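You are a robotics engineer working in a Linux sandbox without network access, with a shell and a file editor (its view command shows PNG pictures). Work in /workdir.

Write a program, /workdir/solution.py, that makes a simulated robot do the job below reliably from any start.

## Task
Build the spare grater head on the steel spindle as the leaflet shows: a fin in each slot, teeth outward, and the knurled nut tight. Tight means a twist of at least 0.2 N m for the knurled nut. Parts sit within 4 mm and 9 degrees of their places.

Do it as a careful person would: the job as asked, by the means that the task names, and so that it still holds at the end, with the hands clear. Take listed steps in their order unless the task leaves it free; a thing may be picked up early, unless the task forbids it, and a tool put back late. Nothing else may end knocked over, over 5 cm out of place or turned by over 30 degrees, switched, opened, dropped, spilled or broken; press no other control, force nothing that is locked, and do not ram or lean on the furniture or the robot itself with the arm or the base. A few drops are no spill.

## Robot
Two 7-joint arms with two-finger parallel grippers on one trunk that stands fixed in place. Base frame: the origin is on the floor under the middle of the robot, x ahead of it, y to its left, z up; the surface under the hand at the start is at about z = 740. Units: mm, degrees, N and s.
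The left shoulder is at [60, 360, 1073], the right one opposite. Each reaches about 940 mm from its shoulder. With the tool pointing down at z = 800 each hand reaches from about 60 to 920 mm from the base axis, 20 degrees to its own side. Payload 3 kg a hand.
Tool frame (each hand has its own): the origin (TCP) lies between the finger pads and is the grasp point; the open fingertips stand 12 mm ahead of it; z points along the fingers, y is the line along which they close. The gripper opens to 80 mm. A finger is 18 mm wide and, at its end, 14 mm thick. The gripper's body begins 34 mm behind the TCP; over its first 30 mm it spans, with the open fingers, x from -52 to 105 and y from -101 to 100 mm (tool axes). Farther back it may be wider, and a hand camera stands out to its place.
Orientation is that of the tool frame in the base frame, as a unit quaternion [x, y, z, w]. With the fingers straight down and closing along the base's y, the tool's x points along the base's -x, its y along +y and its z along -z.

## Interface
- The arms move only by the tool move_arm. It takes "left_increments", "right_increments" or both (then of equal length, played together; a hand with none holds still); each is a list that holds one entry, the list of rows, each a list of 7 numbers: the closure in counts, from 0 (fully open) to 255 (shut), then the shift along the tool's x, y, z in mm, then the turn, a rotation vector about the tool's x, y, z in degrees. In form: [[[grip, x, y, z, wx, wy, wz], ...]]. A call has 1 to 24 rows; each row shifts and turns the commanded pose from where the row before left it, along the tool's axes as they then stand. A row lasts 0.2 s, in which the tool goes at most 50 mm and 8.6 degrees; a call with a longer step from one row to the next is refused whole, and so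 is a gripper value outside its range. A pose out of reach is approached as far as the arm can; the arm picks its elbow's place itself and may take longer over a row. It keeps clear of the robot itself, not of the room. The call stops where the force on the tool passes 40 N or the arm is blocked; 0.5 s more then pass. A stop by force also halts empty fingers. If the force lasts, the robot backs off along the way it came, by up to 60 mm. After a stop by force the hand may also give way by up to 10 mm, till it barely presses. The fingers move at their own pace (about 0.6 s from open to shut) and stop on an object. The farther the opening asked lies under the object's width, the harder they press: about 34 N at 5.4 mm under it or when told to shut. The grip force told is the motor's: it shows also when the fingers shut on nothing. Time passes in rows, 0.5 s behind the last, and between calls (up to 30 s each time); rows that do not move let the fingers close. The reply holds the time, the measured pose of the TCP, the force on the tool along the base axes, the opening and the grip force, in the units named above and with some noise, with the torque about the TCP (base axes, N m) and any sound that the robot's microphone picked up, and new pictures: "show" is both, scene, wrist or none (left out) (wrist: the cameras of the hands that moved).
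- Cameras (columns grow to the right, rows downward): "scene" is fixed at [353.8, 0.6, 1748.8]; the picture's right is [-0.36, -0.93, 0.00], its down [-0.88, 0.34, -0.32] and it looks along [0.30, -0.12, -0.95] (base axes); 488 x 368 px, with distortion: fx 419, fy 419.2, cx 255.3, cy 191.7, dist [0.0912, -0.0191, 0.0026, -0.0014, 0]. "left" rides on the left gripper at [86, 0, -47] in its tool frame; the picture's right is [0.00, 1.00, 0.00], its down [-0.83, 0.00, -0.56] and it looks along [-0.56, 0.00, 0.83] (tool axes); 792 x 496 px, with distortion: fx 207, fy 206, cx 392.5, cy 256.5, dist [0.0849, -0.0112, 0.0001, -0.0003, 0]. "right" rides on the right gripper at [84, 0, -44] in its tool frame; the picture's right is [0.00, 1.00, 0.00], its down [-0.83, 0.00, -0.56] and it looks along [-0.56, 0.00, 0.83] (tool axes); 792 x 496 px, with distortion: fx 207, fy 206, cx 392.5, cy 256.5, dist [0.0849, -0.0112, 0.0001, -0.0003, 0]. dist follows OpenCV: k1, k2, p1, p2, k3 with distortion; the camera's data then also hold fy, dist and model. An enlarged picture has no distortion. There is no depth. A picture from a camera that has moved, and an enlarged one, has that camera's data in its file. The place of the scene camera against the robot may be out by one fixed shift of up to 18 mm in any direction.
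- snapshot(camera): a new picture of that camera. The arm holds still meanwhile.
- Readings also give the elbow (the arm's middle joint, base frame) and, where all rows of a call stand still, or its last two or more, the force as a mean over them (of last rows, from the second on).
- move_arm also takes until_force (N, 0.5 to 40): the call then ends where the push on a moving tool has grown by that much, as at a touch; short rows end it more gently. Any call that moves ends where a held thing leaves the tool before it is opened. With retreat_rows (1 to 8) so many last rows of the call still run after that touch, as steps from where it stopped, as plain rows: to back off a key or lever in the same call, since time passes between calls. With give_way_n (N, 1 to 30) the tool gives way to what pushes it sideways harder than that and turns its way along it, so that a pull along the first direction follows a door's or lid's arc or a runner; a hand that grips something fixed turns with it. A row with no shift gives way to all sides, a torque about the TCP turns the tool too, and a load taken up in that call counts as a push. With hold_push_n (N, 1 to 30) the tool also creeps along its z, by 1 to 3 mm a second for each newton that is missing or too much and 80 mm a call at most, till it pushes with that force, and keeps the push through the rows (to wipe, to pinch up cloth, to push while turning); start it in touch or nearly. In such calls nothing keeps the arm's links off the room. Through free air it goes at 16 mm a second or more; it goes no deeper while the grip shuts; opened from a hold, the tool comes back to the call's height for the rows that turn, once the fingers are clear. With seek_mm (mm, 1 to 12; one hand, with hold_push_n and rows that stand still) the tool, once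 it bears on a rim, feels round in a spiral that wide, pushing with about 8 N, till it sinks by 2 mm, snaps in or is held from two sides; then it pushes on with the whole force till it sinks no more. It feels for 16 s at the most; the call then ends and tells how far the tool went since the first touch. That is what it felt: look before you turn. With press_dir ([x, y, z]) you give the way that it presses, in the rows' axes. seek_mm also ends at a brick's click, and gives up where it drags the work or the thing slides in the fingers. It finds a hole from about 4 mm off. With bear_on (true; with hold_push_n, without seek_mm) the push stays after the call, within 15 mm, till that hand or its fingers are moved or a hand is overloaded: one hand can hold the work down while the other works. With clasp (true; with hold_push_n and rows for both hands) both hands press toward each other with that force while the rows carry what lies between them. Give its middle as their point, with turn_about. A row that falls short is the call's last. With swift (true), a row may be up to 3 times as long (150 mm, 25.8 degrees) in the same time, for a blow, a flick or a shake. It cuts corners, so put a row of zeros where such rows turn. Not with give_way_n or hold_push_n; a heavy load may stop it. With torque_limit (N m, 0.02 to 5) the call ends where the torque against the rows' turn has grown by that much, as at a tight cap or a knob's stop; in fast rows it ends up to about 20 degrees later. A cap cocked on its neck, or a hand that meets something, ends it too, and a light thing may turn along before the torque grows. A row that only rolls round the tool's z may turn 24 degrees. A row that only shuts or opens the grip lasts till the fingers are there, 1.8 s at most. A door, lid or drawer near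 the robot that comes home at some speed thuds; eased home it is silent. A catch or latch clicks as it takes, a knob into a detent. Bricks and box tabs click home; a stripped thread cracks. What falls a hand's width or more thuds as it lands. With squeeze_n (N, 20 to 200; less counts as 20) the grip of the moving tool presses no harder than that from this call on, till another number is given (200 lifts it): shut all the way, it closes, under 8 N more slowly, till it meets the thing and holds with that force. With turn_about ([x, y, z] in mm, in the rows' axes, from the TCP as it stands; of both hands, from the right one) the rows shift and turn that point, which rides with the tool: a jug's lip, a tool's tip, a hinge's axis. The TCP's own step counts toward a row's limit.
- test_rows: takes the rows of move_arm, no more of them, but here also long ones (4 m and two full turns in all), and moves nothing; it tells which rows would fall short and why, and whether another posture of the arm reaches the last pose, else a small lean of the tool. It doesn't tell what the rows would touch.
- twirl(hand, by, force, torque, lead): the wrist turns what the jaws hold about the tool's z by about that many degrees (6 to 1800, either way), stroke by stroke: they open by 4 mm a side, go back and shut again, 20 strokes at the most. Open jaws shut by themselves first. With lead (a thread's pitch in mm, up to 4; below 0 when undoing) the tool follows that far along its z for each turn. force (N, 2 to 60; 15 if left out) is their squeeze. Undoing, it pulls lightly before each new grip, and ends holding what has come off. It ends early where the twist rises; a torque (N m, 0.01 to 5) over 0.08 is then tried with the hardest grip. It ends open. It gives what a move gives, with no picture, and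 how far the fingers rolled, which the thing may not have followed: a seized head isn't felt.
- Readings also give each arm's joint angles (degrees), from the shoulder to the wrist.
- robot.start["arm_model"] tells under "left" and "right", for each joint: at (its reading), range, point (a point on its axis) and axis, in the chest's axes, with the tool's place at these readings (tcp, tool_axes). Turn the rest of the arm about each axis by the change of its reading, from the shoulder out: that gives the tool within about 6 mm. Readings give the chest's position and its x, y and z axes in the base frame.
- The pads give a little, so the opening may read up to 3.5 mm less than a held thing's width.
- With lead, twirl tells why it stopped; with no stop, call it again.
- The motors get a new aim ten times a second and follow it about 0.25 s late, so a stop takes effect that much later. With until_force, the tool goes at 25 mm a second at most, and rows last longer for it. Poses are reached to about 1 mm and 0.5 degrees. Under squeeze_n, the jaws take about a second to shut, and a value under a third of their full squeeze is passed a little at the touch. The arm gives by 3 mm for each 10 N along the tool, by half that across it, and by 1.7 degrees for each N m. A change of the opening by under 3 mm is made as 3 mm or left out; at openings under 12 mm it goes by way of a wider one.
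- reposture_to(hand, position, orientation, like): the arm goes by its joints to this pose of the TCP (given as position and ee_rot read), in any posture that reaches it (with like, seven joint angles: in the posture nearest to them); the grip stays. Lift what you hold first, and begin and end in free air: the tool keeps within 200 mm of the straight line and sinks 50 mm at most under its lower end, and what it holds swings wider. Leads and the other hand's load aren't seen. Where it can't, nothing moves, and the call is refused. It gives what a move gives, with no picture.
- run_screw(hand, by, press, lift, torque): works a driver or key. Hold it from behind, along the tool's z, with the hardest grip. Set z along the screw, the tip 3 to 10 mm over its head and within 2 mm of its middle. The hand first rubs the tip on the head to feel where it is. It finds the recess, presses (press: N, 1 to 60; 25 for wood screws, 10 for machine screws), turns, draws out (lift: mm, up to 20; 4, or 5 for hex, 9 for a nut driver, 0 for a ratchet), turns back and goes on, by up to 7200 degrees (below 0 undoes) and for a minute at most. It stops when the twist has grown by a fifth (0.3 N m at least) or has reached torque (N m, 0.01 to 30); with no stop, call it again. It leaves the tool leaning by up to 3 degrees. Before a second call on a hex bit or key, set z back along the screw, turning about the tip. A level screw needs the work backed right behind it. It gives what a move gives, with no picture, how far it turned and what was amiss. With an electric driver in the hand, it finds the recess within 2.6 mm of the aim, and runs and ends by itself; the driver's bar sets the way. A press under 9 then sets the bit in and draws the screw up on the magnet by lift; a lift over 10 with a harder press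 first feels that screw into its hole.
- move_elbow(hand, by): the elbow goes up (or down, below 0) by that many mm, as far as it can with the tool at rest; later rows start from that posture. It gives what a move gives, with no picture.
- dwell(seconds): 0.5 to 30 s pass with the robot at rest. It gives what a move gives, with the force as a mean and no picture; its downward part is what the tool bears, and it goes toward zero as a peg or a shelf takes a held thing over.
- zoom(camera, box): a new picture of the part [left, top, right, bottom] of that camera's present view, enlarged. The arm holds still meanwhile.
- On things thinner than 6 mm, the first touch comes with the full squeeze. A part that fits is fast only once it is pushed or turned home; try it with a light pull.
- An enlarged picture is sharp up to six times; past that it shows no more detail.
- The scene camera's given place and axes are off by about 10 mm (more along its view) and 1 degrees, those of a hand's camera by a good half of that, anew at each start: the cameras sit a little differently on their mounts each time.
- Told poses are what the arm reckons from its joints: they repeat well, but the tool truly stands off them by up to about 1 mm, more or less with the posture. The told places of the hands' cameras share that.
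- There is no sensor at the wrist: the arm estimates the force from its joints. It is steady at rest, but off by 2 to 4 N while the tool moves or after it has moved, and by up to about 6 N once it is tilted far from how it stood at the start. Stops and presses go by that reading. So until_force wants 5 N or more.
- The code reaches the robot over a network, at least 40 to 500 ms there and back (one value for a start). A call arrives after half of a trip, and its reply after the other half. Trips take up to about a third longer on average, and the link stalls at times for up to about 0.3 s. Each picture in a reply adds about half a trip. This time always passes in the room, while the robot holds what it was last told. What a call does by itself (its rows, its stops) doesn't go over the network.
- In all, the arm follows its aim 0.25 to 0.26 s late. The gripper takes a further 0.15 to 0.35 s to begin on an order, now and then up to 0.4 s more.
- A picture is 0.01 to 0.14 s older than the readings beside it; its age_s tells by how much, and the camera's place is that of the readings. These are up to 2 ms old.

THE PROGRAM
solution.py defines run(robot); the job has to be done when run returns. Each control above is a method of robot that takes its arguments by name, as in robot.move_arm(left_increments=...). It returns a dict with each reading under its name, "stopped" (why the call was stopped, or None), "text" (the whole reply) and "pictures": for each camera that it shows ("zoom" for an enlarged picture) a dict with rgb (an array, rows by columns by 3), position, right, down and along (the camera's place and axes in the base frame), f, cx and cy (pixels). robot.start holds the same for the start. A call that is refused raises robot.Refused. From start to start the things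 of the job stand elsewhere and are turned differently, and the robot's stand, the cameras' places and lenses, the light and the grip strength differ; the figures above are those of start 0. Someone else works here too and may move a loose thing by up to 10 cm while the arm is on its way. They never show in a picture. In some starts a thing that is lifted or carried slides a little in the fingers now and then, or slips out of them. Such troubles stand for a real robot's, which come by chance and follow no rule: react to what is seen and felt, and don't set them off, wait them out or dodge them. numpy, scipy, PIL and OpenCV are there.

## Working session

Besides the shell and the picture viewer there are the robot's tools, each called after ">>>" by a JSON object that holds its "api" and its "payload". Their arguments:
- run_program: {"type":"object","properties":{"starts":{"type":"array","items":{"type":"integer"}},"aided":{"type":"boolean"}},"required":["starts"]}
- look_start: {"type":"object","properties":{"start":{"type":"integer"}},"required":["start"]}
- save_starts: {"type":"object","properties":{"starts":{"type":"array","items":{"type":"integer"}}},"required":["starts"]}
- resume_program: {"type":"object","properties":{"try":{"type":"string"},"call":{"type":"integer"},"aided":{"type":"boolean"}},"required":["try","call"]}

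Start 0 reads:
clock: 0.0
left_position: [659.5, 165.5, 1144.0]
left_ee_rot: [-0.001, 1.0, 0.0, 0.0]
left_wrist_force: [0.0, 0.0, 0.0]
left_wrist_torque: [0.0, 0.0, 0.0]
left_opening: 79.9
left_gripper_force: 0.2
left_joint angles: [14.0, 12.7, 4.5, 91.3, -1.0, 76.0, 18.7]
left_elbow: [204.0, 317.1, 1362.9]
right_position: [623.2, -310.1, 1055.2]
right_ee_rot: [0.0, 1.0, 0.0, 0.0]
right_wrist_force: [0.0, 0.0, 0.0]
right_wrist_torque: [0.0, 0.0, 0.0]
right_opening: 79.9
right_gripper_force: 0.1
right_joint angles: [5.6, 3.8, -0.6, 116.1, 0.0, 60.0, 5.1]
right_elbow: [163.1, -351.0, 1382.9]
chest position: [0.0, -0.3, 1073.0]
chest axes: [[1.0, 0.0, 0.0], [0.0, 1.0, 0.0], [0.0, 0.0, 1.0]]
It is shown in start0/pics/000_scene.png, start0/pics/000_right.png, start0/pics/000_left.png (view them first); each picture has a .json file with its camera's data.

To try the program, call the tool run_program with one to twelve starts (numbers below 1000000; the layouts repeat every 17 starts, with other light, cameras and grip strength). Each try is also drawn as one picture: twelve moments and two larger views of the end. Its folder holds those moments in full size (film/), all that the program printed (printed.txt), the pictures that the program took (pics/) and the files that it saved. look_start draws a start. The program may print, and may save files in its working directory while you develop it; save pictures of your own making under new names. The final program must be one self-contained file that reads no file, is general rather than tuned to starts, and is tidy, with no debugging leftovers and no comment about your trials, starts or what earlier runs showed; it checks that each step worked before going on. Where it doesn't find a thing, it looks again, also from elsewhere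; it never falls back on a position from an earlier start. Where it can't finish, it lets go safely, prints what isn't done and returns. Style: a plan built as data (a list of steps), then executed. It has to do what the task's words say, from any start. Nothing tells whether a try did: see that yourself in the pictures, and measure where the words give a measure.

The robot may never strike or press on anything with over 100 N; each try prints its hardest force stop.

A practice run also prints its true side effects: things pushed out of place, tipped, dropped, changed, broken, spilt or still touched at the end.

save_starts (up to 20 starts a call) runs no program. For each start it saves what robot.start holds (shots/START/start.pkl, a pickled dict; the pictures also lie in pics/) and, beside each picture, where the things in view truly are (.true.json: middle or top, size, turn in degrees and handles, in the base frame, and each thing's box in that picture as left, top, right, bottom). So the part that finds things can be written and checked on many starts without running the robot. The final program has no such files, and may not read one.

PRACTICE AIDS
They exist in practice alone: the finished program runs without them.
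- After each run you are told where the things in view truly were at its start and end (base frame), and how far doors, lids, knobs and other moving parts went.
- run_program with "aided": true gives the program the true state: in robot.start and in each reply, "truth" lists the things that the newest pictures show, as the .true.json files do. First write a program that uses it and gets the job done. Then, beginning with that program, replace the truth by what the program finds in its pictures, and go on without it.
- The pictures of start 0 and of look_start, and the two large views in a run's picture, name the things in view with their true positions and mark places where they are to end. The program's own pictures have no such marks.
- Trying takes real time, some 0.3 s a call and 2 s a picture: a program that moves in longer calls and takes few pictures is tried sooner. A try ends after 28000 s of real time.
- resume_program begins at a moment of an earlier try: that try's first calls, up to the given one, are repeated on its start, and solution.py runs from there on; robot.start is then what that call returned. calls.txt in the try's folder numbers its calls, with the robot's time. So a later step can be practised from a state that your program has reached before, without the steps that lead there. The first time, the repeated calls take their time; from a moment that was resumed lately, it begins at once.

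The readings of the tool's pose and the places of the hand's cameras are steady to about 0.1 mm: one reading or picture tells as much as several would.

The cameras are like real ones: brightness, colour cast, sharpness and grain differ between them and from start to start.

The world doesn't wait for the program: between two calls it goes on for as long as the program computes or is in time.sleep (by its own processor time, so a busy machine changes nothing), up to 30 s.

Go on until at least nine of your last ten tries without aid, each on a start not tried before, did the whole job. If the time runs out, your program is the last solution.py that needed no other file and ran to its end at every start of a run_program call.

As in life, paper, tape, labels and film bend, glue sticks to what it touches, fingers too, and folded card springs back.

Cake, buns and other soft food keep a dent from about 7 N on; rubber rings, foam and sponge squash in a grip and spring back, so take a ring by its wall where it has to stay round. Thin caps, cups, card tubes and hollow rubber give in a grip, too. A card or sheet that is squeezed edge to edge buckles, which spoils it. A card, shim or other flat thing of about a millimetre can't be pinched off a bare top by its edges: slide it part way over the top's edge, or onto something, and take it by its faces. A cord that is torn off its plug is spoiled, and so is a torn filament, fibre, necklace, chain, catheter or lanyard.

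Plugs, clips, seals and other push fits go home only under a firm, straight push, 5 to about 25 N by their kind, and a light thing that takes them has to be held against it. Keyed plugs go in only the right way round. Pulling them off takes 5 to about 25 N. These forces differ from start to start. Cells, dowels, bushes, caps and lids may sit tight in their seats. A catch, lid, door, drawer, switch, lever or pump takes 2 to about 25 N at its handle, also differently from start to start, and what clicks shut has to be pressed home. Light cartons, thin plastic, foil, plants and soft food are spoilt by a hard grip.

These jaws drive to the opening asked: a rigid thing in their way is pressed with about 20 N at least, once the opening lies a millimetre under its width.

```bash
cd /workdir; ls -laR . | head -50; cat start0/pics/*.json; nproc; free -g; python3 -c "import cv2, scipy, numpy; print(cv2.__version__, scipy.__version__, numpy.__version__)"
```

```text
.:
total 16
drwxr-xr-x  4 agent agent 4096 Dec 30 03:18 .
drwxr-xr-x 22 root  root  4096 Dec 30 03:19 ..
drwxr-xr-x  2 agent agent 4096 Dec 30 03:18 pics
drwxr-xr-x  3 agent agent 4096 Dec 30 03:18 start0

./pics:
total 8
drwxr-xr-x 2 agent agent 4096 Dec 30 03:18 .
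drwxr-xr-x 4 agent agent 4096 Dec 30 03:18 ..

./start0:
total 12
drwxr-xr-x 3 agent agent 4096 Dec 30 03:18 .
drwxr-xr-x 4 agent agent 4096 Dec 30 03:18 ..
drwxr-xr-x 2 agent agent 4096 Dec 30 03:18 pics

./start0/pics:
total 1312
drwxr-xr-x 2 agent agent   4096 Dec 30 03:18 .
drwxr-xr-x 3 agent agent   4096 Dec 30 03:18 ..
-rw-r--r-- 1 agent agent    272 Jan  1  1970 000_left.json
-rw-r--r-- 1 agent agent 453463 Jan  1  1970 000_left.png
-rw-r--r-- 1 agent agent    273 Jan  1  1970 000_right.json
-rw-r--r-- 1 agent agent 546270 Jan  1  1970 000_right.png
-rw-r--r-- 1 agent agent    274 Jan  1  1970 000_scene.json
-rw-r--r-- 1 agent agent 316047 Jan  1  1970 000_scene.png
{"position": [573.4, 165.3, 1191.3], "right": [-0.0018, 1.0, -0.0008], "down": [0.8269, 0.0019, 0.5622], "along": [0.5622, 0.0003, -0.8269], "f": 207.0, "cx": 392.5, "cy": 256.5, "fy": 206.0, "dist": [0.0849, -0.0112, 0.0001, -0.0003, 0], "model": "radial", "age_s": 0.04}{"position": [539.8, -309.9, 1099.6], "right": [-0.0004, 1.0, -0.0011], "down": [0.827, 0.0009, 0.5622], "along": [0.5622, -0.0008, -0.827], "f": 207.0, "cx": 392.5, "cy": 256.5, "fy": 206.0, "dist": [0.0849, -0.0112, 0.0001, -0.0003, 0], "model": "radial", "age_s": 0.019}{"position": [353.8, 0.6, 1748.8], "right": [-0.3604, -0.9328, 0.0], "down": [-0.8829, 0.3412, -0.3226], "along": [0.3009, -0.1163, -0.9465], "f": 419.0, "cx": 255.3, "cy": 191.7, "fy": 419.2, "dist": [0.0912, -0.0191, 0.0026, -0.0014, 0], "model": "radial", "age_s": 0.077}2
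               total        used        free      shared  buff/cache   available
Mem:               3           0           3           0           0           3
Swap:              0           0           0
4.12.0 1.16.1 2.3.5
```

View /workdir/start0/pics/000_scene.png

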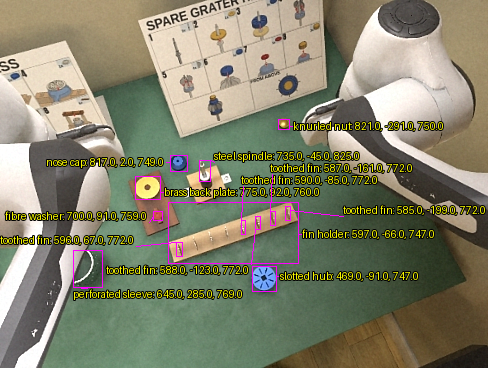

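View /workdir/start0/pics/000_right.png

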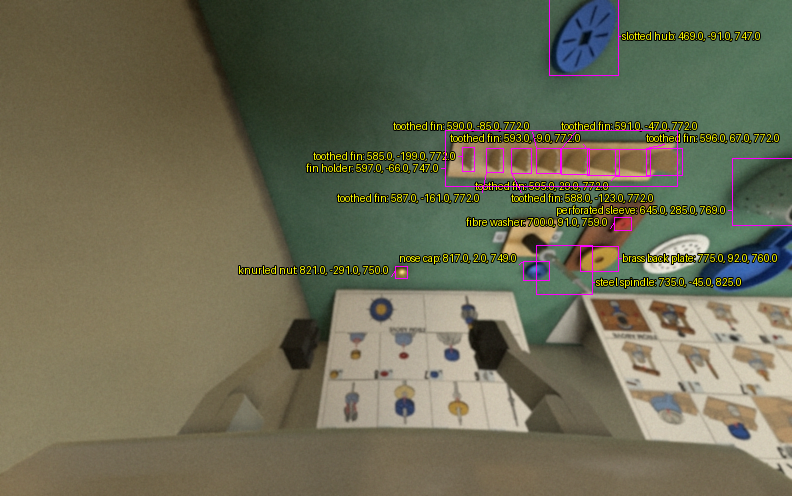

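View /workdir/start0/pics/000_left.png

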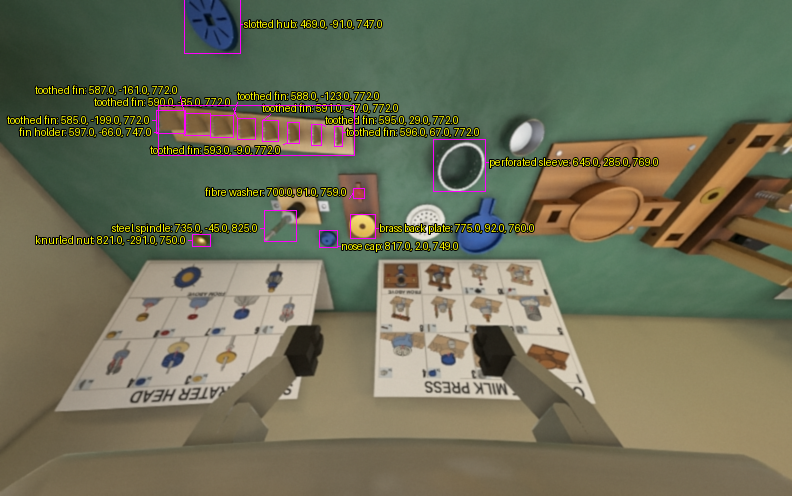

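>>> {"api": "save_starts", "payload": {"starts": [0,1,2,3,4,5,6,7,8,9,10,11,12,13,14,15,16]}}

```text
shots/0: start.pkl, pics/000_scene.true.json, pics/000_right.true.json, pics/000_left.true.json
shots/1: start.pkl, pics/000_scene.true.json, pics/000_right.true.json, pics/000_left.true.json
shots/2: start.pkl, pics/000_scene.true.json, pics/000_right.true.json, pics/000_left.true.json
shots/3: start.pkl, pics/000_scene.true.json, pics/000_right.true.json, pics/000_left.true.json
shots/4: start.pkl, pics/000_scene.true.json, pics/000_right.true.json, pics/000_left.true.json
shots/5: start.pkl, pics/000_scene.true.json, pics/000_right.true.json, pics/000_left.true.json
shots/6: start.pkl, pics/000_scene.true.json, pics/000_right.true.json, pics/000_left.true.json
shots/7: start.pkl, pics/000_scene.true.json, pics/000_right.true.json, pics/000_left.true.json
shots/8: start.pkl, pics/000_scene.true.json, pics/000_right.true.json, pics/000_left.true.json
shots/9: start.pkl, pics/000_scene.true.json, pics/000_right.true.json, pics/000_left.true.json
shots/10: start.pkl, pics/000_scene.true.json, pics/000_right.true.json, pics/000_left.true.json
shots/11: start.pkl, pics/000_scene.true.json, pics/000_right.true.json, pics/000_left.true.json
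shots/12: start.pkl, pics/000_scene.true.json, pics/000_right.true.json, pics/000_left.true.json
shots/13: start.pkl, pics/000_scene.true.json, pics/000_right.true.json, pics/000_left.true.json
shots/14: start.pkl, pics/000_scene.true.json, pics/000_right.true.json, pics/000_left.true.json
shots/15: start.pkl, pics/000_scene.true.json, pics/000_right.true.json, pics/000_left.true.json
shots/16: start.pkl, pics/000_scene.true.json, pics/000_right.true.json, pics/000_left.true.json
```

```bash
cd /workdir; ls shots/0 shots/0/pics; cat shots/0/pics/000_scene.true.json; echo; python3 -c "
import pickle
s=pickle.load(open('shots/0/start.pkl','rb'))
for k,v in s.items():
    if k=='pictures':
        for c,p in v.items(): print(c,{a:(b if a!='rgb' else b.shape) for a,b in p.items()})
    else: print(k,v)
"
```

```text
shots/0:
pics
start.pkl

shots/0/pics:
000_left.json
000_left.png
000_left.true.json
000_right.json
000_right.png
000_right.true.json
000_scene.json
000_scene.png
000_scene.true.json
{"time_s": 0.0, "things": [{"name": "brass back plate", "centre": [775.0, 92.0, 760.0], "size": [58.0, 58.0, 4.0], "yaw": 1.0, "tilt": 0, "foot_top_z": [758.0, 762.0], "box": [135, 176, 160, 199]}, {"name": "slotted hub", "centre": [469.0, -91.0, 747.0], "size": [56.0, 56.0, 14.0], "yaw": -175.0, "tilt": 0, "foot_top_z": [740.0, 754.0], "box": [252, 266, 276, 291]}, {"name": "toothed fin", "centre": [596.0, 67.0, 772.0], "size": [26.0, 2.0, 56.0], "yaw": 178.0, "tilt": 0, "foot_top_z": [744.0, 800.0], "box": [176, 242, 182, 256]}, {"name": "toothed fin", "centre": [595.0, 29.0, 772.0], "size": [26.0, 2.0, 56.0], "yaw": 178.0, "tilt": 0, "foot_top_z": [744.0, 800.0]}, {"name": "toothed fin", "centre": [593.0, -9.0, 772.0], "size": [26.0, 2.0, 56.0], "yaw": 178.0, "tilt": 0, "foot_top_z":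 [744.0, 800.0]}, {"name": "toothed fin", "centre": [591.0, -47.0, 772.0], "size": [26.0, 2.0, 56.0], "yaw": 178.0, "tilt": 0, "foot_top_z": [744.0, 800.0]}, {"name": "toothed fin", "centre": [590.0, -85.0, 772.0], "size": [26.0, 2.0, 56.0], "yaw": 178.0, "tilt": 0, "foot_top_z": [744.0, 800.0], "box": [241, 220, 245, 234]}, {"name": "toothed fin", "centre": [588.0, -123.0, 772.0], "size": [26.0, 2.0, 56.0], "yaw": 178.0, "tilt": 0, "foot_top_z": [744.0, 800.0], "box": [255, 216, 260, 229]}, {"name": "toothed fin", "centre": [587.0, -161.0, 772.0], "size": [26.0, 2.0, 56.0], "yaw": 178.0, "tilt": 0, "foot_top_z": [744.0, 800.0], "box": [270, 211, 275, 225]}, {"name": "toothed fin", "centre": [585.0, -199.0, 772.0], "size": [26.0, 2.0, 56.0], "yaw": 178.0, "tilt": 0, "foot_top_z": [744.0, 800.0], "box": [285, 206, 290, 220]}, {"name": "nose cap", "centre": [817.0, 2.0, 749.0], "size": [41.0, 41.0, 18.0], "yaw": -125.0, "tilt": 0, "foot_top_z": [740.0, 758.0], "box": [170, 155, 187, 171]}, {"name": "fibre washer", "centre": [700.0, 91.0, 759.0], "size": [22.0, 22.0, 2.0], "yaw": 1.0, "tilt": 0, "foot_top_z": [758.0, 760.0], "box": [153, 211, 162, 220]}, {"name": "knurled nut", "centre": [821.0, -291.0, 750.0], "size": [27.0, 27.0, 20.0], "yaw": -31.0, "tilt": 0, "foot_top_z": [740.0, 759.0], "box": [278, 119, 289, 129]}, {"name": "steel spindle", "centre": [735.0, -45.0, 825.0], "size": [24.0, 24.0, 146.0], "yaw": -90.0, "tilt": 0, "foot_top_z": [752.0, 898.0], "box": [199, 160, 210, 181]}, {"name": "fin holder", "centre": [597.0, -66.0, 747.0], "size": [310.0, 50.0, 14.0], "yaw": -92.0, "tilt": 0, "foot_top_z": [740.0, 754.0], "box": [168, 202, 298, 263]}, {"name": "perforated sleeve", "centre": [645.0, 285.0, 769.0], "size": [79.0, 79.0, 58.0], "yaw": 0.0, "tilt": 0, "foot_top_z":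 [740.0, 798.0], "box": [73, 250, 102, 287]}]}
stopped None
text clock: 0.0
left_position: [659.5, 165.5, 1144.0]
left_ee_rot: [-0.001, 1.0, 0.0, 0.0]
left_wrist_force: [0.0, 0.0, 0.0]
left_wrist_torque: [0.0, 0.0, 0.0]
left_opening: 79.9
left_gripper_force: 0.2
left_joint angles: [14.0, 12.7, 4.5, 91.3, -1.0, 76.0, 18.7]
left_elbow: [204.0, 317.1, 1362.9]
right_position: [623.2, -310.1, 1055.2]
right_ee_rot: [0.0, 1.0, 0.0, 0.0]
right_wrist_force: [0.0, 0.0, 0.0]
right_wrist_torque: [0.0, 0.0, 0.0]
right_opening: 79.9
right_gripper_force: 0.1
right_joint angles: [5.6, 3.8, -0.6, 116.1, 0.0, 60.0, 5.1]
right_elbow: [163.1, -351.0, 1382.9]
chest position: [0.0, -0.3, 1073.0]
chest axes: [[1.0, 0.0, 0.0], [0.0, 1.0, 0.0], [0.0, 0.0, 1.0]]
clock 0.0
left_position [659.5, 165.5, 1144.0]
left_ee_rot [-0.001, 1.0, 0.0, 0.0]
left_wrist_force [0.0, 0.0, 0.0]
left_wrist_torque [0.0, 0.0, 0.0]
left_opening 79.9
left_gripper_force 0.2
left_joint angles [14.0, 12.7, 4.5, 91.3, -1.0, 76.0, 18.7]
left_elbow [204.0, 317.1, 1362.9]
right_position [623.2, -310.1, 1055.2]
right_ee_rot [0.0, 1.0, 0.0, 0.0]
right_wrist_force [0.0, 0.0, 0.0]
right_wrist_torque [0.0, 0.0, 0.0]
right_opening 79.9
right_gripper_force 0.1
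right_joint angles [5.6, 3.8, -0.6, 116.1, 0.0, 60.0, 5.1]
right_elbow [163.1, -351.0, 1382.9]
chest position [0.0, -0.3, 1073.0]
chest axes [[1.0, 0.0, 0.0], [0.0, 1.0, 0.0], [0.0, 0.0, 1.0]]
scene {'position': array([3.5380e+02, 6.0000e-01, 1.7488e+03]), 'right': array([-0.3604, -0.9328,  0.    ]), 'down': array([-0.8829,  0.3412, -0.3226]), 'along': array([ 0.3009, -0.1163, -0.9465]), 'f': 419.0, 'cx': 255.3, 'cy': 191.7, 'fy': 419.2, 'dist': array([ 0.0912, -0.0191,  0.0026, -0.0014,  0.    ]), 'model': 'radial', 'age_s': 0.077, 'rgb': (368, 488, 3)}
right {'position': array([ 539.8, -309.9, 1099.6]), 'right': array([-4.0e-04,  1.0e+00, -1.1e-03]), 'down': array([0.827 , 0.0009, 0.5622]), 'along': array([ 5.622e-01, -8.000e-04, -8.270e-01]), 'f': 207.0, 'cx': 392.5, 'cy': 256.5, 'fy': 206.0, 'dist': array([ 0.0849, -0.0112,  0.0001, -0.0003,  0.    ]), 'model': 'radial', 'age_s': 0.019, 'rgb': (496, 792, 3)}
left {'position': array([ 573.4,  165.3, 1191.3]), 'right': array([-1.8e-03,  1.0e+00, -8.0e-04]), 'down': array([0.8269, 0.0019, 0.5622]), 'along': array([ 5.622e-01,  3.000e-04, -8.269e-01]), 'f': 207.0, 'cx': 392.5, 'cy': 256.5, 'fy': 206.0, 'dist': array([ 0.0849, -0.0112,  0.0001, -0.0003,  0.    ]), 'model': 'radial', 'age_s': 0.04, 'rgb': (496, 792, 3)}
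arm_model {'left': {'at': [14.04, 12.67, 4.46, 91.31, -1.04, 76.03, 18.72], 'range': [[-164.0, 164.0], [-99.0, 99.0], [-164.0, 164.0], [6.0, 174.0], [-164.0, 164.0], [-33.0, 179.0], [-209.0, 119.0]], 'point': [[60.0, 360.0, 0.0], [60.0, 360.0, 0.0], [127.3, 343.2, 308.3], [203.5, 317.5, 290.3], [576.0, 193.5, 277.8], [576.0, 193.5, 277.8], [659.5, 165.4, 170.9]], 'axis': [[0.0, 0.0, -1.0], [0.2425, 0.9701, 0.0], [-0.2128, 0.0532, -0.9756], [0.3154, 0.9488, -0.0171], [-0.9197, 0.3101, 0.2409], [0.3196, 0.9475, 0.0006], [-0.0008, -0.0004, 1.0]], 'slides': [False, False, False, False, False, False, False], 'tcp': [659.5, 165.4, 70.9], 'tool_axes': [[-1.0, -0.0014, -0.0008], [-0.0014, 1.0, 0.0004], [0.0008, 0.0004, -1.0]]}, 'right': {'at': [5.61, 3.85, -0.56, 116.14, 0.04, 59.99, 5.05], 'range': [[-164.0, 164.0], [-99.0, 99.0], [-164.0, 164.0], [6.0, 174.0], [-164.0, 164.0], [-33.0, 179.0], [-209.0, 119.0]], 'point': [[60.0, -360.0, 0.0], [60.0, -360.0, 0.0], [81.1, -357.9, 315.3], [163.1, -350.7, 309.8], [535.5, -317.8, 189.3], [535.5, -317.8, 189.3], [623.2, -310.1, 82.4]], 'axis': [[0.0, 0.0, 1.0], [-0.0978, 0.9952, 0.0], [0.0668, 0.0066, 0.9977], [-0.0882, 0.9961, -0.0007], [0.8628, 0.076, -0.4998], [-0.0878, 0.9961, -0.0001], [0.0005, 0.0, -1.0]], 'slides': [False, False, False, False, False, False, False], 'tcp': [623.2, -310.1, -17.6], 'tool_axes': [[-1.0, 0.0002, -0.0005], [0.0002, 1.0, 0.0], [0.0005, 0.0, -1.0]]}}
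```

```bash
cd /workdir; mkdir -p tmp; python3 -c "
import pickle, json, numpy as np, cv2
for i in range(17):
    s=pickle.load(open(f'shots/{i}/start.pkl','rb'))
    th={}
    for c in ['scene','left','right']:
        t=json.load(open(f'shots/{i}/pics/000_{c}.true.json'))
        for x in t['things']: th[(x['name'],tuple(x['centre']))]=x
    print('---',i,s['left_position'],s['right_position'],s['chest position'], s['pictures']['scene']['position'], s['pictures']['scene']['rgb'].shape,s['pictures']['left']['rgb'].shape, s['pictures']['left']['f'])
    nf=0
    for k,x in th.items():
        if x['name']=='toothed fin':
            nf+=1
            if nf>1: continue
        print('   ',x['name'],x['centre'],x['size'],x['yaw'],x['foot_top_z'])
    print('   nfins',nf, [x['yaw'] for x in th.values() if x['name']=='toothed fin'])
ims=[]
for i in range(17):
    s=pickle.load(open(f'shots/{i}/start.pkl','rb'))
    ims.append(cv2.resize(s['pictures']['scene']['rgb'][:,:,::-1],(488,368)))
ims.append(ims[0]*0)
cv2.imwrite('tmp/sc1.png',np.vstack([np.hstack(ims[r*3:r*3+3]) for r in range(3)]))
cv2.imwrite('tmp/sc2.png',np.vstack([np.hstack(ims[r*3:r*3+3]) for r in range(3,6)]))
"
```

```text
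--- 0 [659.5, 165.5, 1144.0] [623.2, -310.1, 1055.2] [0.0, -0.3, 1073.0] [3.5380e+02 6.0000e-01 1.7488e+03] (368, 488, 3) (496, 792, 3) 207.0
    brass back plate [775.0, 92.0, 760.0] [58.0, 58.0, 4.0] 1.0 [758.0, 762.0]
    slotted hub [469.0, -91.0, 747.0] [56.0, 56.0, 14.0] -175.0 [740.0, 754.0]
    toothed fin [596.0, 67.0, 772.0] [26.0, 2.0, 56.0] 178.0 [744.0, 800.0]
    nose cap [817.0, 2.0, 749.0] [41.0, 41.0, 18.0] -125.0 [740.0, 758.0]
    fibre washer [700.0, 91.0, 759.0] [22.0, 22.0, 2.0] 1.0 [758.0, 760.0]
    knurled nut [821.0, -291.0, 750.0] [27.0, 27.0, 20.0] -31.0 [740.0, 759.0]
    steel spindle [735.0, -45.0, 825.0] [24.0, 24.0, 146.0] -90.0 [752.0, 898.0]
    fin holder [597.0, -66.0, 747.0] [310.0, 50.0, 14.0] -92.0 [740.0, 754.0]
    perforated sleeve [645.0, 285.0, 769.0] [79.0, 79.0, 58.0] 0.0 [740.0, 798.0]
   nfins 8 [178.0, 178.0, 178.0, 178.0, 178.0, 178.0, 178.0, 178.0]
--- 1 [502.9, 127.0, 1081.1] [465.1, -405.3, 1075.1] [-0.0, 0.2, 1073.0] [ 235.8  -62.6 1726.5] (368, 488, 3) (496, 792, 3) 207.0
    brass back plate [606.0, 74.0, 760.0] [58.0, 58.0, 4.0] 10.0 [758.0, 762.0]
    slotted hub [699.0, -168.0, 747.0] [56.0, 56.0, 14.0] 116.0 [740.0, 754.0]
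    toothed fin [528.0, -59.0, 772.0] [26.0, 2.0, 56.0] 178.0 [744.0, 800.0]
    nose cap [398.0, -33.0, 749.0] [41.0, 41.0, 18.0] -46.0 [740.0, 758.0]
    fibre washer [532.0, 61.0, 759.0] [22.0, 22.0, 2.0] 10.0 [758.0, 760.0]
    knurled nut [683.0, -246.0, 750.0] [27.0, 27.0, 20.0] -114.0 [740.0, 759.0]
    perforated sleeve [545.0, 235.0, 769.0] [79.0, 79.0, 58.0] 0.0 [740.0, 798.0]
    washer rest [571.0, 68.0, 749.0] [80.0, 150.0, 18.0] -80.0 [740.0, 758.0]
    steel spindle [635.0, -95.0, 825.0] [24.0, 24.0, 146.0] -90.0 [752.0, 898.0]
   nfins 8 [178.0, 178.0, 178.0, 178.0, 178.0, 178.0, 178.0, 178.0]
--- 2 [547.3, 147.2, 1069.3] [574.6, -244.6, 1103.1] [0.2, -0.0, 1073.0] [ 417.4  -14.6 1764.4] (368, 488, 3) (496, 792, 3) 207.0
    brass back plate [762.0, 122.0, 760.0] [58.0, 58.0, 4.0] -1.0 [758.0, 762.0]
    slotted hub [584.0, -277.0, 747.0] [56.0, 56.0, 14.0] -144.0 [740.0, 754.0]
    toothed fin [596.0, 81.0, 772.0] [26.0, 2.0, 56.0] 173.0 [744.0, 800.0]
    nose cap [807.0, -266.0, 749.0] [41.0, 41.0, 18.0] 93.0 [740.0, 758.0]
    fibre washer [687.0, 124.0, 759.0] [22.0, 22.0, 2.0] -1.0 [758.0, 760.0]
    knurled nut [738.0, -236.0, 750.0] [27.0, 27.0, 20.0] -32.0 [740.0, 759.0]
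    perforated sleeve [645.0, 285.0, 769.0] [79.0, 79.0, 58.0] 0.0 [740.0, 798.0]
    steel spindle [735.0, -45.0, 825.0] [24.0, 24.0, 146.0] -90.0 [752.0, 898.0]
    washer rest [727.0, 123.0, 749.0] [80.0, 150.0, 18.0] -91.0 [740.0, 758.0]
   nfins 8 [173.0, 173.0, 173.0, 173.0, 173.0, 173.0, 173.0, 173.0]
--- 3 [533.3, 187.1, 1106.7] [565.5, -328.3, 1123.5] [0.0, -0.0, 1073.0] [ 400.4   14.4 1726.5] (368, 488, 3) (496, 792, 3) 207.0
    brass back plate [803.0, 87.0, 760.0] [58.0, 58.0, 4.0] 1.0 [758.0, 762.0]
    slotted hub [719.0, -345.0, 747.0] [56.0, 56.0, 14.0] 164.0 [740.0, 754.0]
    toothed fin [587.0, 144.0, 772.0] [26.0, 2.0, 56.0] -175.0 [744.0, 800.0]
    nose cap [761.0, -260.0, 749.0] [41.0, 41.0, 18.0] 164.0 [740.0, 758.0]
    fibre washer [728.0, 85.0, 759.0] [22.0, 22.0, 2.0] 1.0 [758.0, 760.0]
    knurled nut [529.0, -141.0, 750.0] [27.0, 27.0, 20.0] -130.0 [740.0, 759.0]
    perforated sleeve [645.0, 235.0, 769.0] [79.0, 79.0, 58.0] 0.0 [740.0, 798.0]
    steel cup [605.0, 345.0, 757.0] [54.0, 53.0, 34.0] 0.0 [740.0, 774.0]
    fin holder [605.0, 12.0, 747.0] [310.0, 50.0, 14.0] -85.0 [740.0, 754.0]
   nfins 8 [-175.0, -175.0, -175.0, -175.0, -175.0, -175.0, -175.0, -175.0]
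--- 4 [577.7, 223.3, 1122.0] [528.3, -317.7, 1075.7] [0.1, 0.1, 1073.0] [ 316.2   47.9 1702.6] (368, 488, 3) (496, 792, 3) 207.0
    brass back plate [735.0, 72.0, 760.0] [58.0, 58.0, 4.0] 2.0 [758.0, 762.0]
    slotted hub [471.0, -198.0, 747.0] [56.0, 56.0, 14.0] 35.0 [740.0, 754.0]
    toothed fin [537.0, 157.0, 772.0] [26.0, 2.0, 56.0] -174.0 [744.0, 800.0]
    nose cap [752.0, -132.0, 749.0] [41.0, 41.0, 18.0] -115.0 [740.0, 758.0]
    fibre washer [660.0, 69.0, 759.0] [22.0, 22.0, 2.0] 2.0 [758.0, 760.0]
    knurled nut [690.0, -307.0, 750.0] [27.0, 27.0, 20.0] 40.0 [740.0, 759.0]
    perforated sleeve [595.0, 285.0, 769.0] [79.0, 79.0, 58.0] 0.0 [740.0, 798.0]
    drain disc [725.0, 240.0, 755.0] [91.0, 91.0, 30.0] 0.0 [740.0, 770.0]
    steel cup [555.0, 395.0, 757.0] [54.0, 53.0, 34.0] 0.0 [740.0, 774.0]
   nfins 8 [-174.0, -174.0, -174.0, -174.0, -174.0, -174.0, -174.0, -174.0]
--- 5 [638.4, 192.2, 1089.4] [474.2, -266.3, 1069.5] [-0.3, 0.0, 1073.1] [ 283.5   -6.4 1728.2] (368, 488, 3) (496, 792, 3) 207.0
    brass back plate [727.0, 130.0, 760.0] [58.0, 58.0, 4.0] 4.0 [758.0, 762.0]
    slotted hub [603.0, -307.0, 747.0] [56.0, 56.0, 14.0] 165.0 [740.0, 754.0]
    toothed fin [537.0, 124.0, 772.0] [26.0, 2.0, 56.0] -177.0 [744.0, 800.0]
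    nose cap [626.0, -147.0, 749.0] [41.0, 41.0, 18.0] 87.0 [740.0, 758.0]
    fibre washer [652.0, 125.0, 759.0] [22.0, 22.0, 2.0] 4.0 [758.0, 760.0]
    knurled nut [434.0, -79.0, 750.0] [27.0, 27.0, 20.0] -71.0 [740.0, 759.0]
    perforated sleeve [595.0, 285.0, 769.0] [79.0, 79.0, 58.0] 0.0 [740.0, 798.0]
    washer rest [692.0, 128.0, 749.0] [80.0, 150.0, 18.0] -86.0 [740.0, 758.0]
    drain disc [725.0, 240.0, 755.0] [91.0, 91.0, 30.0] 0.0 [740.0, 770.0]
   nfins 8 [-177.0, -177.0, -177.0, -177.0, -177.0, -177.0, -177.0, -177.0]
--- 6 [629.1, 202.4, 1132.8] [614.0, -284.4, 1086.2] [0.1, 0.0, 1072.9] [ 346.    20.2 1766.5] (368, 488, 3) (496, 792, 3) 207.0
    brass back plate [762.0, 118.0, 760.0] [58.0, 58.0, 4.0] -10.0 [758.0, 762.0]
    slotted hub [616.0, -328.0, 747.0] [56.0, 56.0, 14.0] 104.0 [740.0, 754.0]
    toothed fin [553.0, 75.0, 772.0] [26.0, 2.0, 56.0] 179.0 [744.0, 800.0]
    nose cap [805.0, 17.0, 749.0] [41.0, 41.0, 18.0] -39.0 [740.0, 758.0]
    fibre washer [688.0, 132.0, 759.0] [22.0, 22.0, 2.0] -10.0 [758.0, 760.0]
    knurled nut [700.0, -261.0, 750.0] [27.0, 27.0, 20.0] 130.0 [740.0, 759.0]
    steel spindle [685.0, -45.0, 825.0] [24.0, 24.0, 146.0] -90.0 [752.0, 898.0]
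    perforated sleeve [595.0, 285.0, 769.0] [79.0, 79.0, 58.0] 0.0 [740.0, 798.0]
    head leaflet [913.0, -256.0, 873.0] [420.0, 193.0, 265.0] -87.0 [740.0, 1005.0]
   nfins 8 [179.0, 179.0, 179.0, 179.0, 179.0, 179.0, 179.0, 179.0]
--- 7 [626.6, 200.0, 1133.0] [446.1, -310.4, 1077.6] [0.2, 0.1, 1073.3] [ 187.3  212.8 1680. ] (368, 488, 3) (496, 792, 3) 207.0
    brass back plate [819.0, 17.0, 760.0] [58.0, 58.0, 4.0] 3.0 [758.0, 762.0]
    slotted hub [687.0, -353.0, 747.0] [56.0, 56.0, 14.0] 97.0 [740.0, 754.0]
    toothed fin [528.0, 63.0, 772.0] [26.0, 2.0, 56.0] -166.0 [744.0, 800.0]
    nose cap [775.0, -236.0, 749.0] [41.0, 41.0, 18.0] -135.0 [740.0, 758.0]
    fibre washer [745.0, 14.0, 759.0] [22.0, 22.0, 2.0] 3.0 [758.0, 760.0]
    knurled nut [600.0, -269.0, 750.0] [27.0, 27.0, 20.0] -121.0 [740.0, 759.0]
    perforated sleeve [645.0, 235.0, 769.0] [79.0, 79.0, 58.0] 0.0 [740.0, 798.0]
    steel cup [605.0, 345.0, 757.0] [54.0, 53.0, 34.0] 0.0 [740.0, 774.0]
    drain disc [775.0, 190.0, 755.0] [91.0, 91.0, 30.0] 0.0 [740.0, 770.0]
   nfins 8 [-166.0, -166.0, -166.0, -166.0, -166.0, -166.0, -166.0, -166.0]
--- 8 [666.0, 176.2, 1072.8] [540.7, -351.5, 1046.3] [-0.0, 0.1, 1073.1] [ 195.3  268.3 1639.2] (368, 488, 3) (496, 792, 3) 207.0
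    brass back plate [760.0, 43.0, 760.0] [58.0, 58.0, 4.0] -19.0 [758.0, 762.0]
    slotted hub [541.0, -273.0, 747.0] [56.0, 56.0, 14.0] -91.0 [740.0, 754.0]
    toothed fin [534.0, 116.0, 772.0] [26.0, 2.0, 56.0] 176.0 [744.0, 800.0]
    nose cap [634.0, -272.0, 749.0] [41.0, 41.0, 18.0] -139.0 [740.0, 758.0]
    fibre washer [689.0, 67.0, 759.0] [22.0, 22.0, 2.0] -19.0 [758.0, 760.0]
    knurled nut [760.0, -147.0, 750.0] [27.0, 27.0, 20.0] 18.0 [740.0, 759.0]
    perforated sleeve [595.0, 235.0, 769.0] [79.0, 79.0, 58.0] 0.0 [740.0, 798.0]
    drain disc [725.0, 190.0, 755.0] [91.0, 91.0, 30.0] 0.0 [740.0, 770.0]
    washer rest [727.0, 54.0, 749.0] [80.0, 150.0, 18.0] -109.0 [740.0, 758.0]
   nfins 8 [176.0, 176.0, 176.0, 176.0, 176.0, 176.0, 176.0, 176.0]
--- 9 [615.3, 131.0, 1073.0] [520.7, -251.3, 1074.1] [0.0, -0.2, 1072.9] [ 437.8  -69.4 1764.6] (368, 488, 3) (496, 792, 3) 207.0
    brass back plate [862.0, 104.0, 760.0] [58.0, 58.0, 4.0] -11.0 [758.0, 762.0]
    slotted hub [564.0, -212.0, 747.0] [56.0, 56.0, 14.0] -70.0 [740.0, 754.0]
    toothed fin [704.0, 15.0, 772.0] [26.0, 2.0, 56.0] 167.0 [744.0, 800.0]
    nose cap [850.0, -280.0, 749.0] [41.0, 41.0, 18.0] -51.0 [740.0, 758.0]
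    fibre washer [788.0, 118.0, 759.0] [22.0, 22.0, 2.0] -11.0 [758.0, 760.0]
    knurled nut [840.0, -166.0, 750.0] [27.0, 27.0, 20.0] -159.0 [740.0, 759.0]
    perforated sleeve [695.0, 285.0, 769.0] [79.0, 79.0, 58.0] 0.0 [740.0, 798.0]
    steel spindle [785.0, -45.0, 825.0] [24.0, 24.0, 146.0] -90.0 [752.0, 898.0]
    fin holder [680.0, -116.0, 747.0] [310.0, 50.0, 14.0] -103.0 [740.0, 754.0]
   nfins 8 [167.0, 167.0, 167.0, 167.0, 167.0, 167.0, 167.0, 167.0]
--- 10 [654.7, 173.8, 1053.7] [499.8, -254.6, 1059.2] [-0.3, -0.1, 1073.0] [ 326.2   32.  1766.3] (368, 488, 3) (496, 792, 3) 207.0
    brass back plate [647.0, 137.0, 760.0] [58.0, 58.0, 4.0] -1.0 [758.0, 762.0]
    slotted hub [623.0, -174.0, 747.0] [56.0, 56.0, 14.0] 94.0 [740.0, 754.0]
    toothed fin [508.0, 51.0, 772.0] [26.0, 2.0, 56.0] 177.0 [744.0, 800.0]
    nose cap [394.0, 47.0, 749.0] [41.0, 41.0, 18.0] -104.0 [740.0, 758.0]
    fibre washer [572.0, 138.0, 759.0] [22.0, 22.0, 2.0] -1.0 [758.0, 760.0]
    knurled nut [579.0, 54.0, 750.0] [27.0, 27.0, 20.0] 94.0 [740.0, 759.0]
    washer rest [612.0, 137.0, 749.0] [80.0, 150.0, 18.0] -91.0 [740.0, 758.0]
    drain disc [675.0, 240.0, 755.0] [91.0, 91.0, 30.0] 0.0 [740.0, 770.0]
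    perforated sleeve [545.0, 285.0, 769.0] [79.0, 79.0, 58.0] 0.0 [740.0, 798.0]
   nfins 8 [177.0, 177.0, 177.0, 177.0, 177.0, 177.0, 177.0, 177.0]
--- 11 [637.5, 167.6, 1069.9] [566.6, -384.9, 1047.0] [0.1, -0.1, 1072.9] [ 327.8   35.3 1719.5] (368, 488, 3) (496, 792, 3) 207.0
    brass back plate [624.0, 126.0, 760.0] [58.0, 58.0, 4.0] 24.0 [758.0, 762.0]
    slotted hub [767.0, 67.0, 747.0] [56.0, 56.0, 14.0] -98.0 [740.0, 754.0]
    toothed fin [547.0, -40.0, 772.0] [26.0, 2.0, 56.0] -170.0 [744.0, 800.0]
    nose cap [697.0, -162.0, 749.0] [41.0, 41.0, 18.0] -12.0 [740.0, 758.0]
    fibre washer [556.0, 96.0, 759.0] [22.0, 22.0, 2.0] 24.0 [758.0, 760.0]
    knurled nut [601.0, -369.0, 750.0] [27.0, 27.0, 20.0] 163.0 [740.0, 759.0]
    perforated sleeve [595.0, 285.0, 769.0] [79.0, 79.0, 58.0] 0.0 [740.0, 798.0]
    washer rest [592.0, 112.0, 749.0] [80.0, 150.0, 18.0] -66.0 [740.0, 758.0]
    steel spindle [685.0, -45.0, 825.0] [24.0, 24.0, 146.0] -90.0 [752.0, 898.0]
   nfins 8 [-170.0, -170.0, -170.0, -170.0, -170.0, -170.0, -170.0, -170.0]
--- 12 [606.5, 176.1, 1142.6] [443.9, -316.9, 1149.7] [0.0, 0.1, 1073.0] [ 215.3  -29.1 1728. ] (368, 488, 3) (496, 792, 3) 207.0
    brass back plate [713.0, 46.0, 760.0] [58.0, 58.0, 4.0] -14.0 [758.0, 762.0]
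    slotted hub [395.0, -85.0, 747.0] [56.0, 56.0, 14.0] 36.0 [740.0, 754.0]
    toothed fin [501.0, 38.0, 772.0] [26.0, 2.0, 56.0] -179.0 [744.0, 800.0]
    nose cap [381.0, -218.0, 749.0] [41.0, 41.0, 18.0] 28.0 [740.0, 758.0]
    fibre washer [641.0, 64.0, 759.0] [22.0, 22.0, 2.0] -14.0 [758.0, 760.0]
    knurled nut [651.0, -206.0, 750.0] [27.0, 27.0, 20.0] 141.0 [740.0, 759.0]
    perforated sleeve [545.0, 235.0, 769.0] [79.0, 79.0, 58.0] 0.0 [740.0, 798.0]
    drain disc [675.0, 190.0, 755.0] [91.0, 91.0, 30.0] 0.0 [740.0, 770.0]
    washer rest [679.0, 54.0, 749.0] [80.0, 150.0, 18.0] -104.0 [740.0, 758.0]
   nfins 8 [-179.0, -179.0, -179.0, -179.0, -179.0, -179.0, -179.0, -179.0]
--- 13 [536.5, 168.2, 1059.9] [516.4, -285.8, 1151.5] [-0.2, -0.1, 1073.0] [ 292.2   43.  1788.6] (368, 488, 3) (496, 792, 3) 207.0
    brass back plate [697.0, 17.0, 760.0] [58.0, 58.0, 4.0] 2.0 [758.0, 762.0]
    slotted hub [653.0, -267.0, 747.0] [56.0, 56.0, 14.0] 150.0 [740.0, 754.0]
    toothed fin [485.0, -12.0, 772.0] [26.0, 2.0, 56.0] 175.0 [744.0, 800.0]
    nose cap [733.0, -142.0, 749.0] [41.0, 41.0, 18.0] 122.0 [740.0, 758.0]
    fibre washer [622.0, 15.0, 759.0] [22.0, 22.0, 2.0] 2.0 [758.0, 760.0]
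    knurled nut [763.0, -61.0, 750.0] [27.0, 27.0, 20.0] -20.0 [740.0, 759.0]
    perforated sleeve [545.0, 185.0, 769.0] [79.0, 79.0, 58.0] 0.0 [740.0, 798.0]
    steel cup [505.0, 295.0, 757.0] [54.0, 53.0, 34.0] 0.0 [740.0, 774.0]
    drain disc [675.0, 140.0, 755.0] [91.0, 91.0, 30.0] 0.0 [740.0, 770.0]
   nfins 8 [175.0, 175.0, 175.0, 175.0, 175.0, 175.0, 175.0, 175.0]
--- 14 [406.4, 56.1, 1110.0] [537.7, -323.9, 1124.9] [-0.1, 0.1, 1072.8] [ 361.8  -71.9 1748.8] (368, 488, 3) (496, 792, 3) 207.0
    brass back plate [749.0, 96.0, 760.0] [58.0, 58.0, 4.0] -12.0 [758.0, 762.0]
    slotted hub [713.0, -170.0, 747.0] [56.0, 56.0, 14.0] -41.0 [740.0, 754.0]
    toothed fin [575.0, 31.0, 772.0] [26.0, 2.0, 56.0] 172.0 [744.0, 800.0]
    nose cap [736.0, -294.0, 749.0] [41.0, 41.0, 18.0] 160.0 [740.0, 758.0]
    fibre washer [676.0, 111.0, 759.0] [22.0, 22.0, 2.0] -12.0 [758.0, 760.0]
    knurled nut [656.0, -306.0, 750.0] [27.0, 27.0, 20.0] 106.0 [740.0, 759.0]
    steel spindle [685.0, -45.0, 825.0] [24.0, 24.0, 146.0] -90.0 [752.0, 898.0]
    fin holder [562.0, -102.0, 747.0] [310.0, 50.0, 14.0] -98.0 [740.0, 754.0]
   nfins 8 [172.0, 172.0, 172.0, 172.0, 172.0, 172.0, 172.0, 172.0]
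--- 15 [505.7, 215.1, 1072.7] [461.3, -249.8, 1056.8] [0.1, 0.0, 1073.0] [ 342.3   49.1 1771. ] (368, 488, 3) (496, 792, 3) 207.0
    brass back plate [709.0, 110.0, 760.0] [58.0, 58.0, 4.0] 18.0 [758.0, 762.0]
    slotted hub [666.0, -194.0, 747.0] [56.0, 56.0, 14.0] -129.0 [740.0, 754.0]
    toothed fin [538.0, 104.0, 772.0] [26.0, 2.0, 56.0] 176.0 [744.0, 800.0]
    nose cap [565.0, -281.0, 749.0] [41.0, 41.0, 18.0] -45.0 [740.0, 758.0]
    fibre washer [638.0, 86.0, 759.0] [22.0, 22.0, 2.0] 18.0 [758.0, 760.0]
    knurled nut [709.0, -275.0, 750.0] [27.0, 27.0, 20.0] 68.0 [740.0, 759.0]
    perforated sleeve [595.0, 285.0, 769.0] [79.0, 79.0, 58.0] 0.0 [740.0, 798.0]
    steel cup [555.0, 395.0, 757.0] [54.0, 53.0, 34.0] 0.0 [740.0, 774.0]
    washer rest [676.0, 99.0, 749.0] [80.0, 150.0, 18.0] -72.0 [740.0, 758.0]
   nfins 8 [176.0, 176.0, 176.0, 176.0, 176.0, 176.0, 176.0, 176.0]
--- 16 [550.3, 164.2, 1144.6] [618.5, -261.4, 1150.0] [-0.2, 0.2, 1073.1] [  -3.5  810.8 1314.9] (368, 488, 3) (496, 792, 3) 207.0
    brass back plate [831.0, 70.0, 760.0] [58.0, 58.0, 4.0] -18.0 [758.0, 762.0]
    slotted hub [767.0, -222.0, 747.0] [56.0, 56.0, 14.0] 175.0 [740.0, 754.0]
    toothed fin [658.0, 53.0, 772.0] [26.0, 2.0, 56.0] 174.0 [744.0, 800.0]
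    nose cap [822.0, -146.0, 749.0] [41.0, 41.0, 18.0] 66.0 [740.0, 758.0]
    fibre washer [760.0, 93.0, 759.0] [22.0, 22.0, 2.0] -18.0 [758.0, 760.0]
    knurled nut [562.0, -97.0, 750.0] [27.0, 27.0, 20.0] 38.0 [740.0, 759.0]
    perforated sleeve [695.0, 285.0, 769.0] [79.0, 79.0, 58.0] 0.0 [740.0, 798.0]
    steel spindle [785.0, -45.0, 825.0] [24.0, 24.0, 146.0] -90.0 [752.0, 898.0]
    fin holder [650.0, -80.0, 747.0] [310.0, 50.0, 14.0] -96.0 [740.0, 754.0]
   nfins 8 [174.0, 174.0, 174.0, 174.0, 174.0, 174.0, 174.0, 174.0]
```

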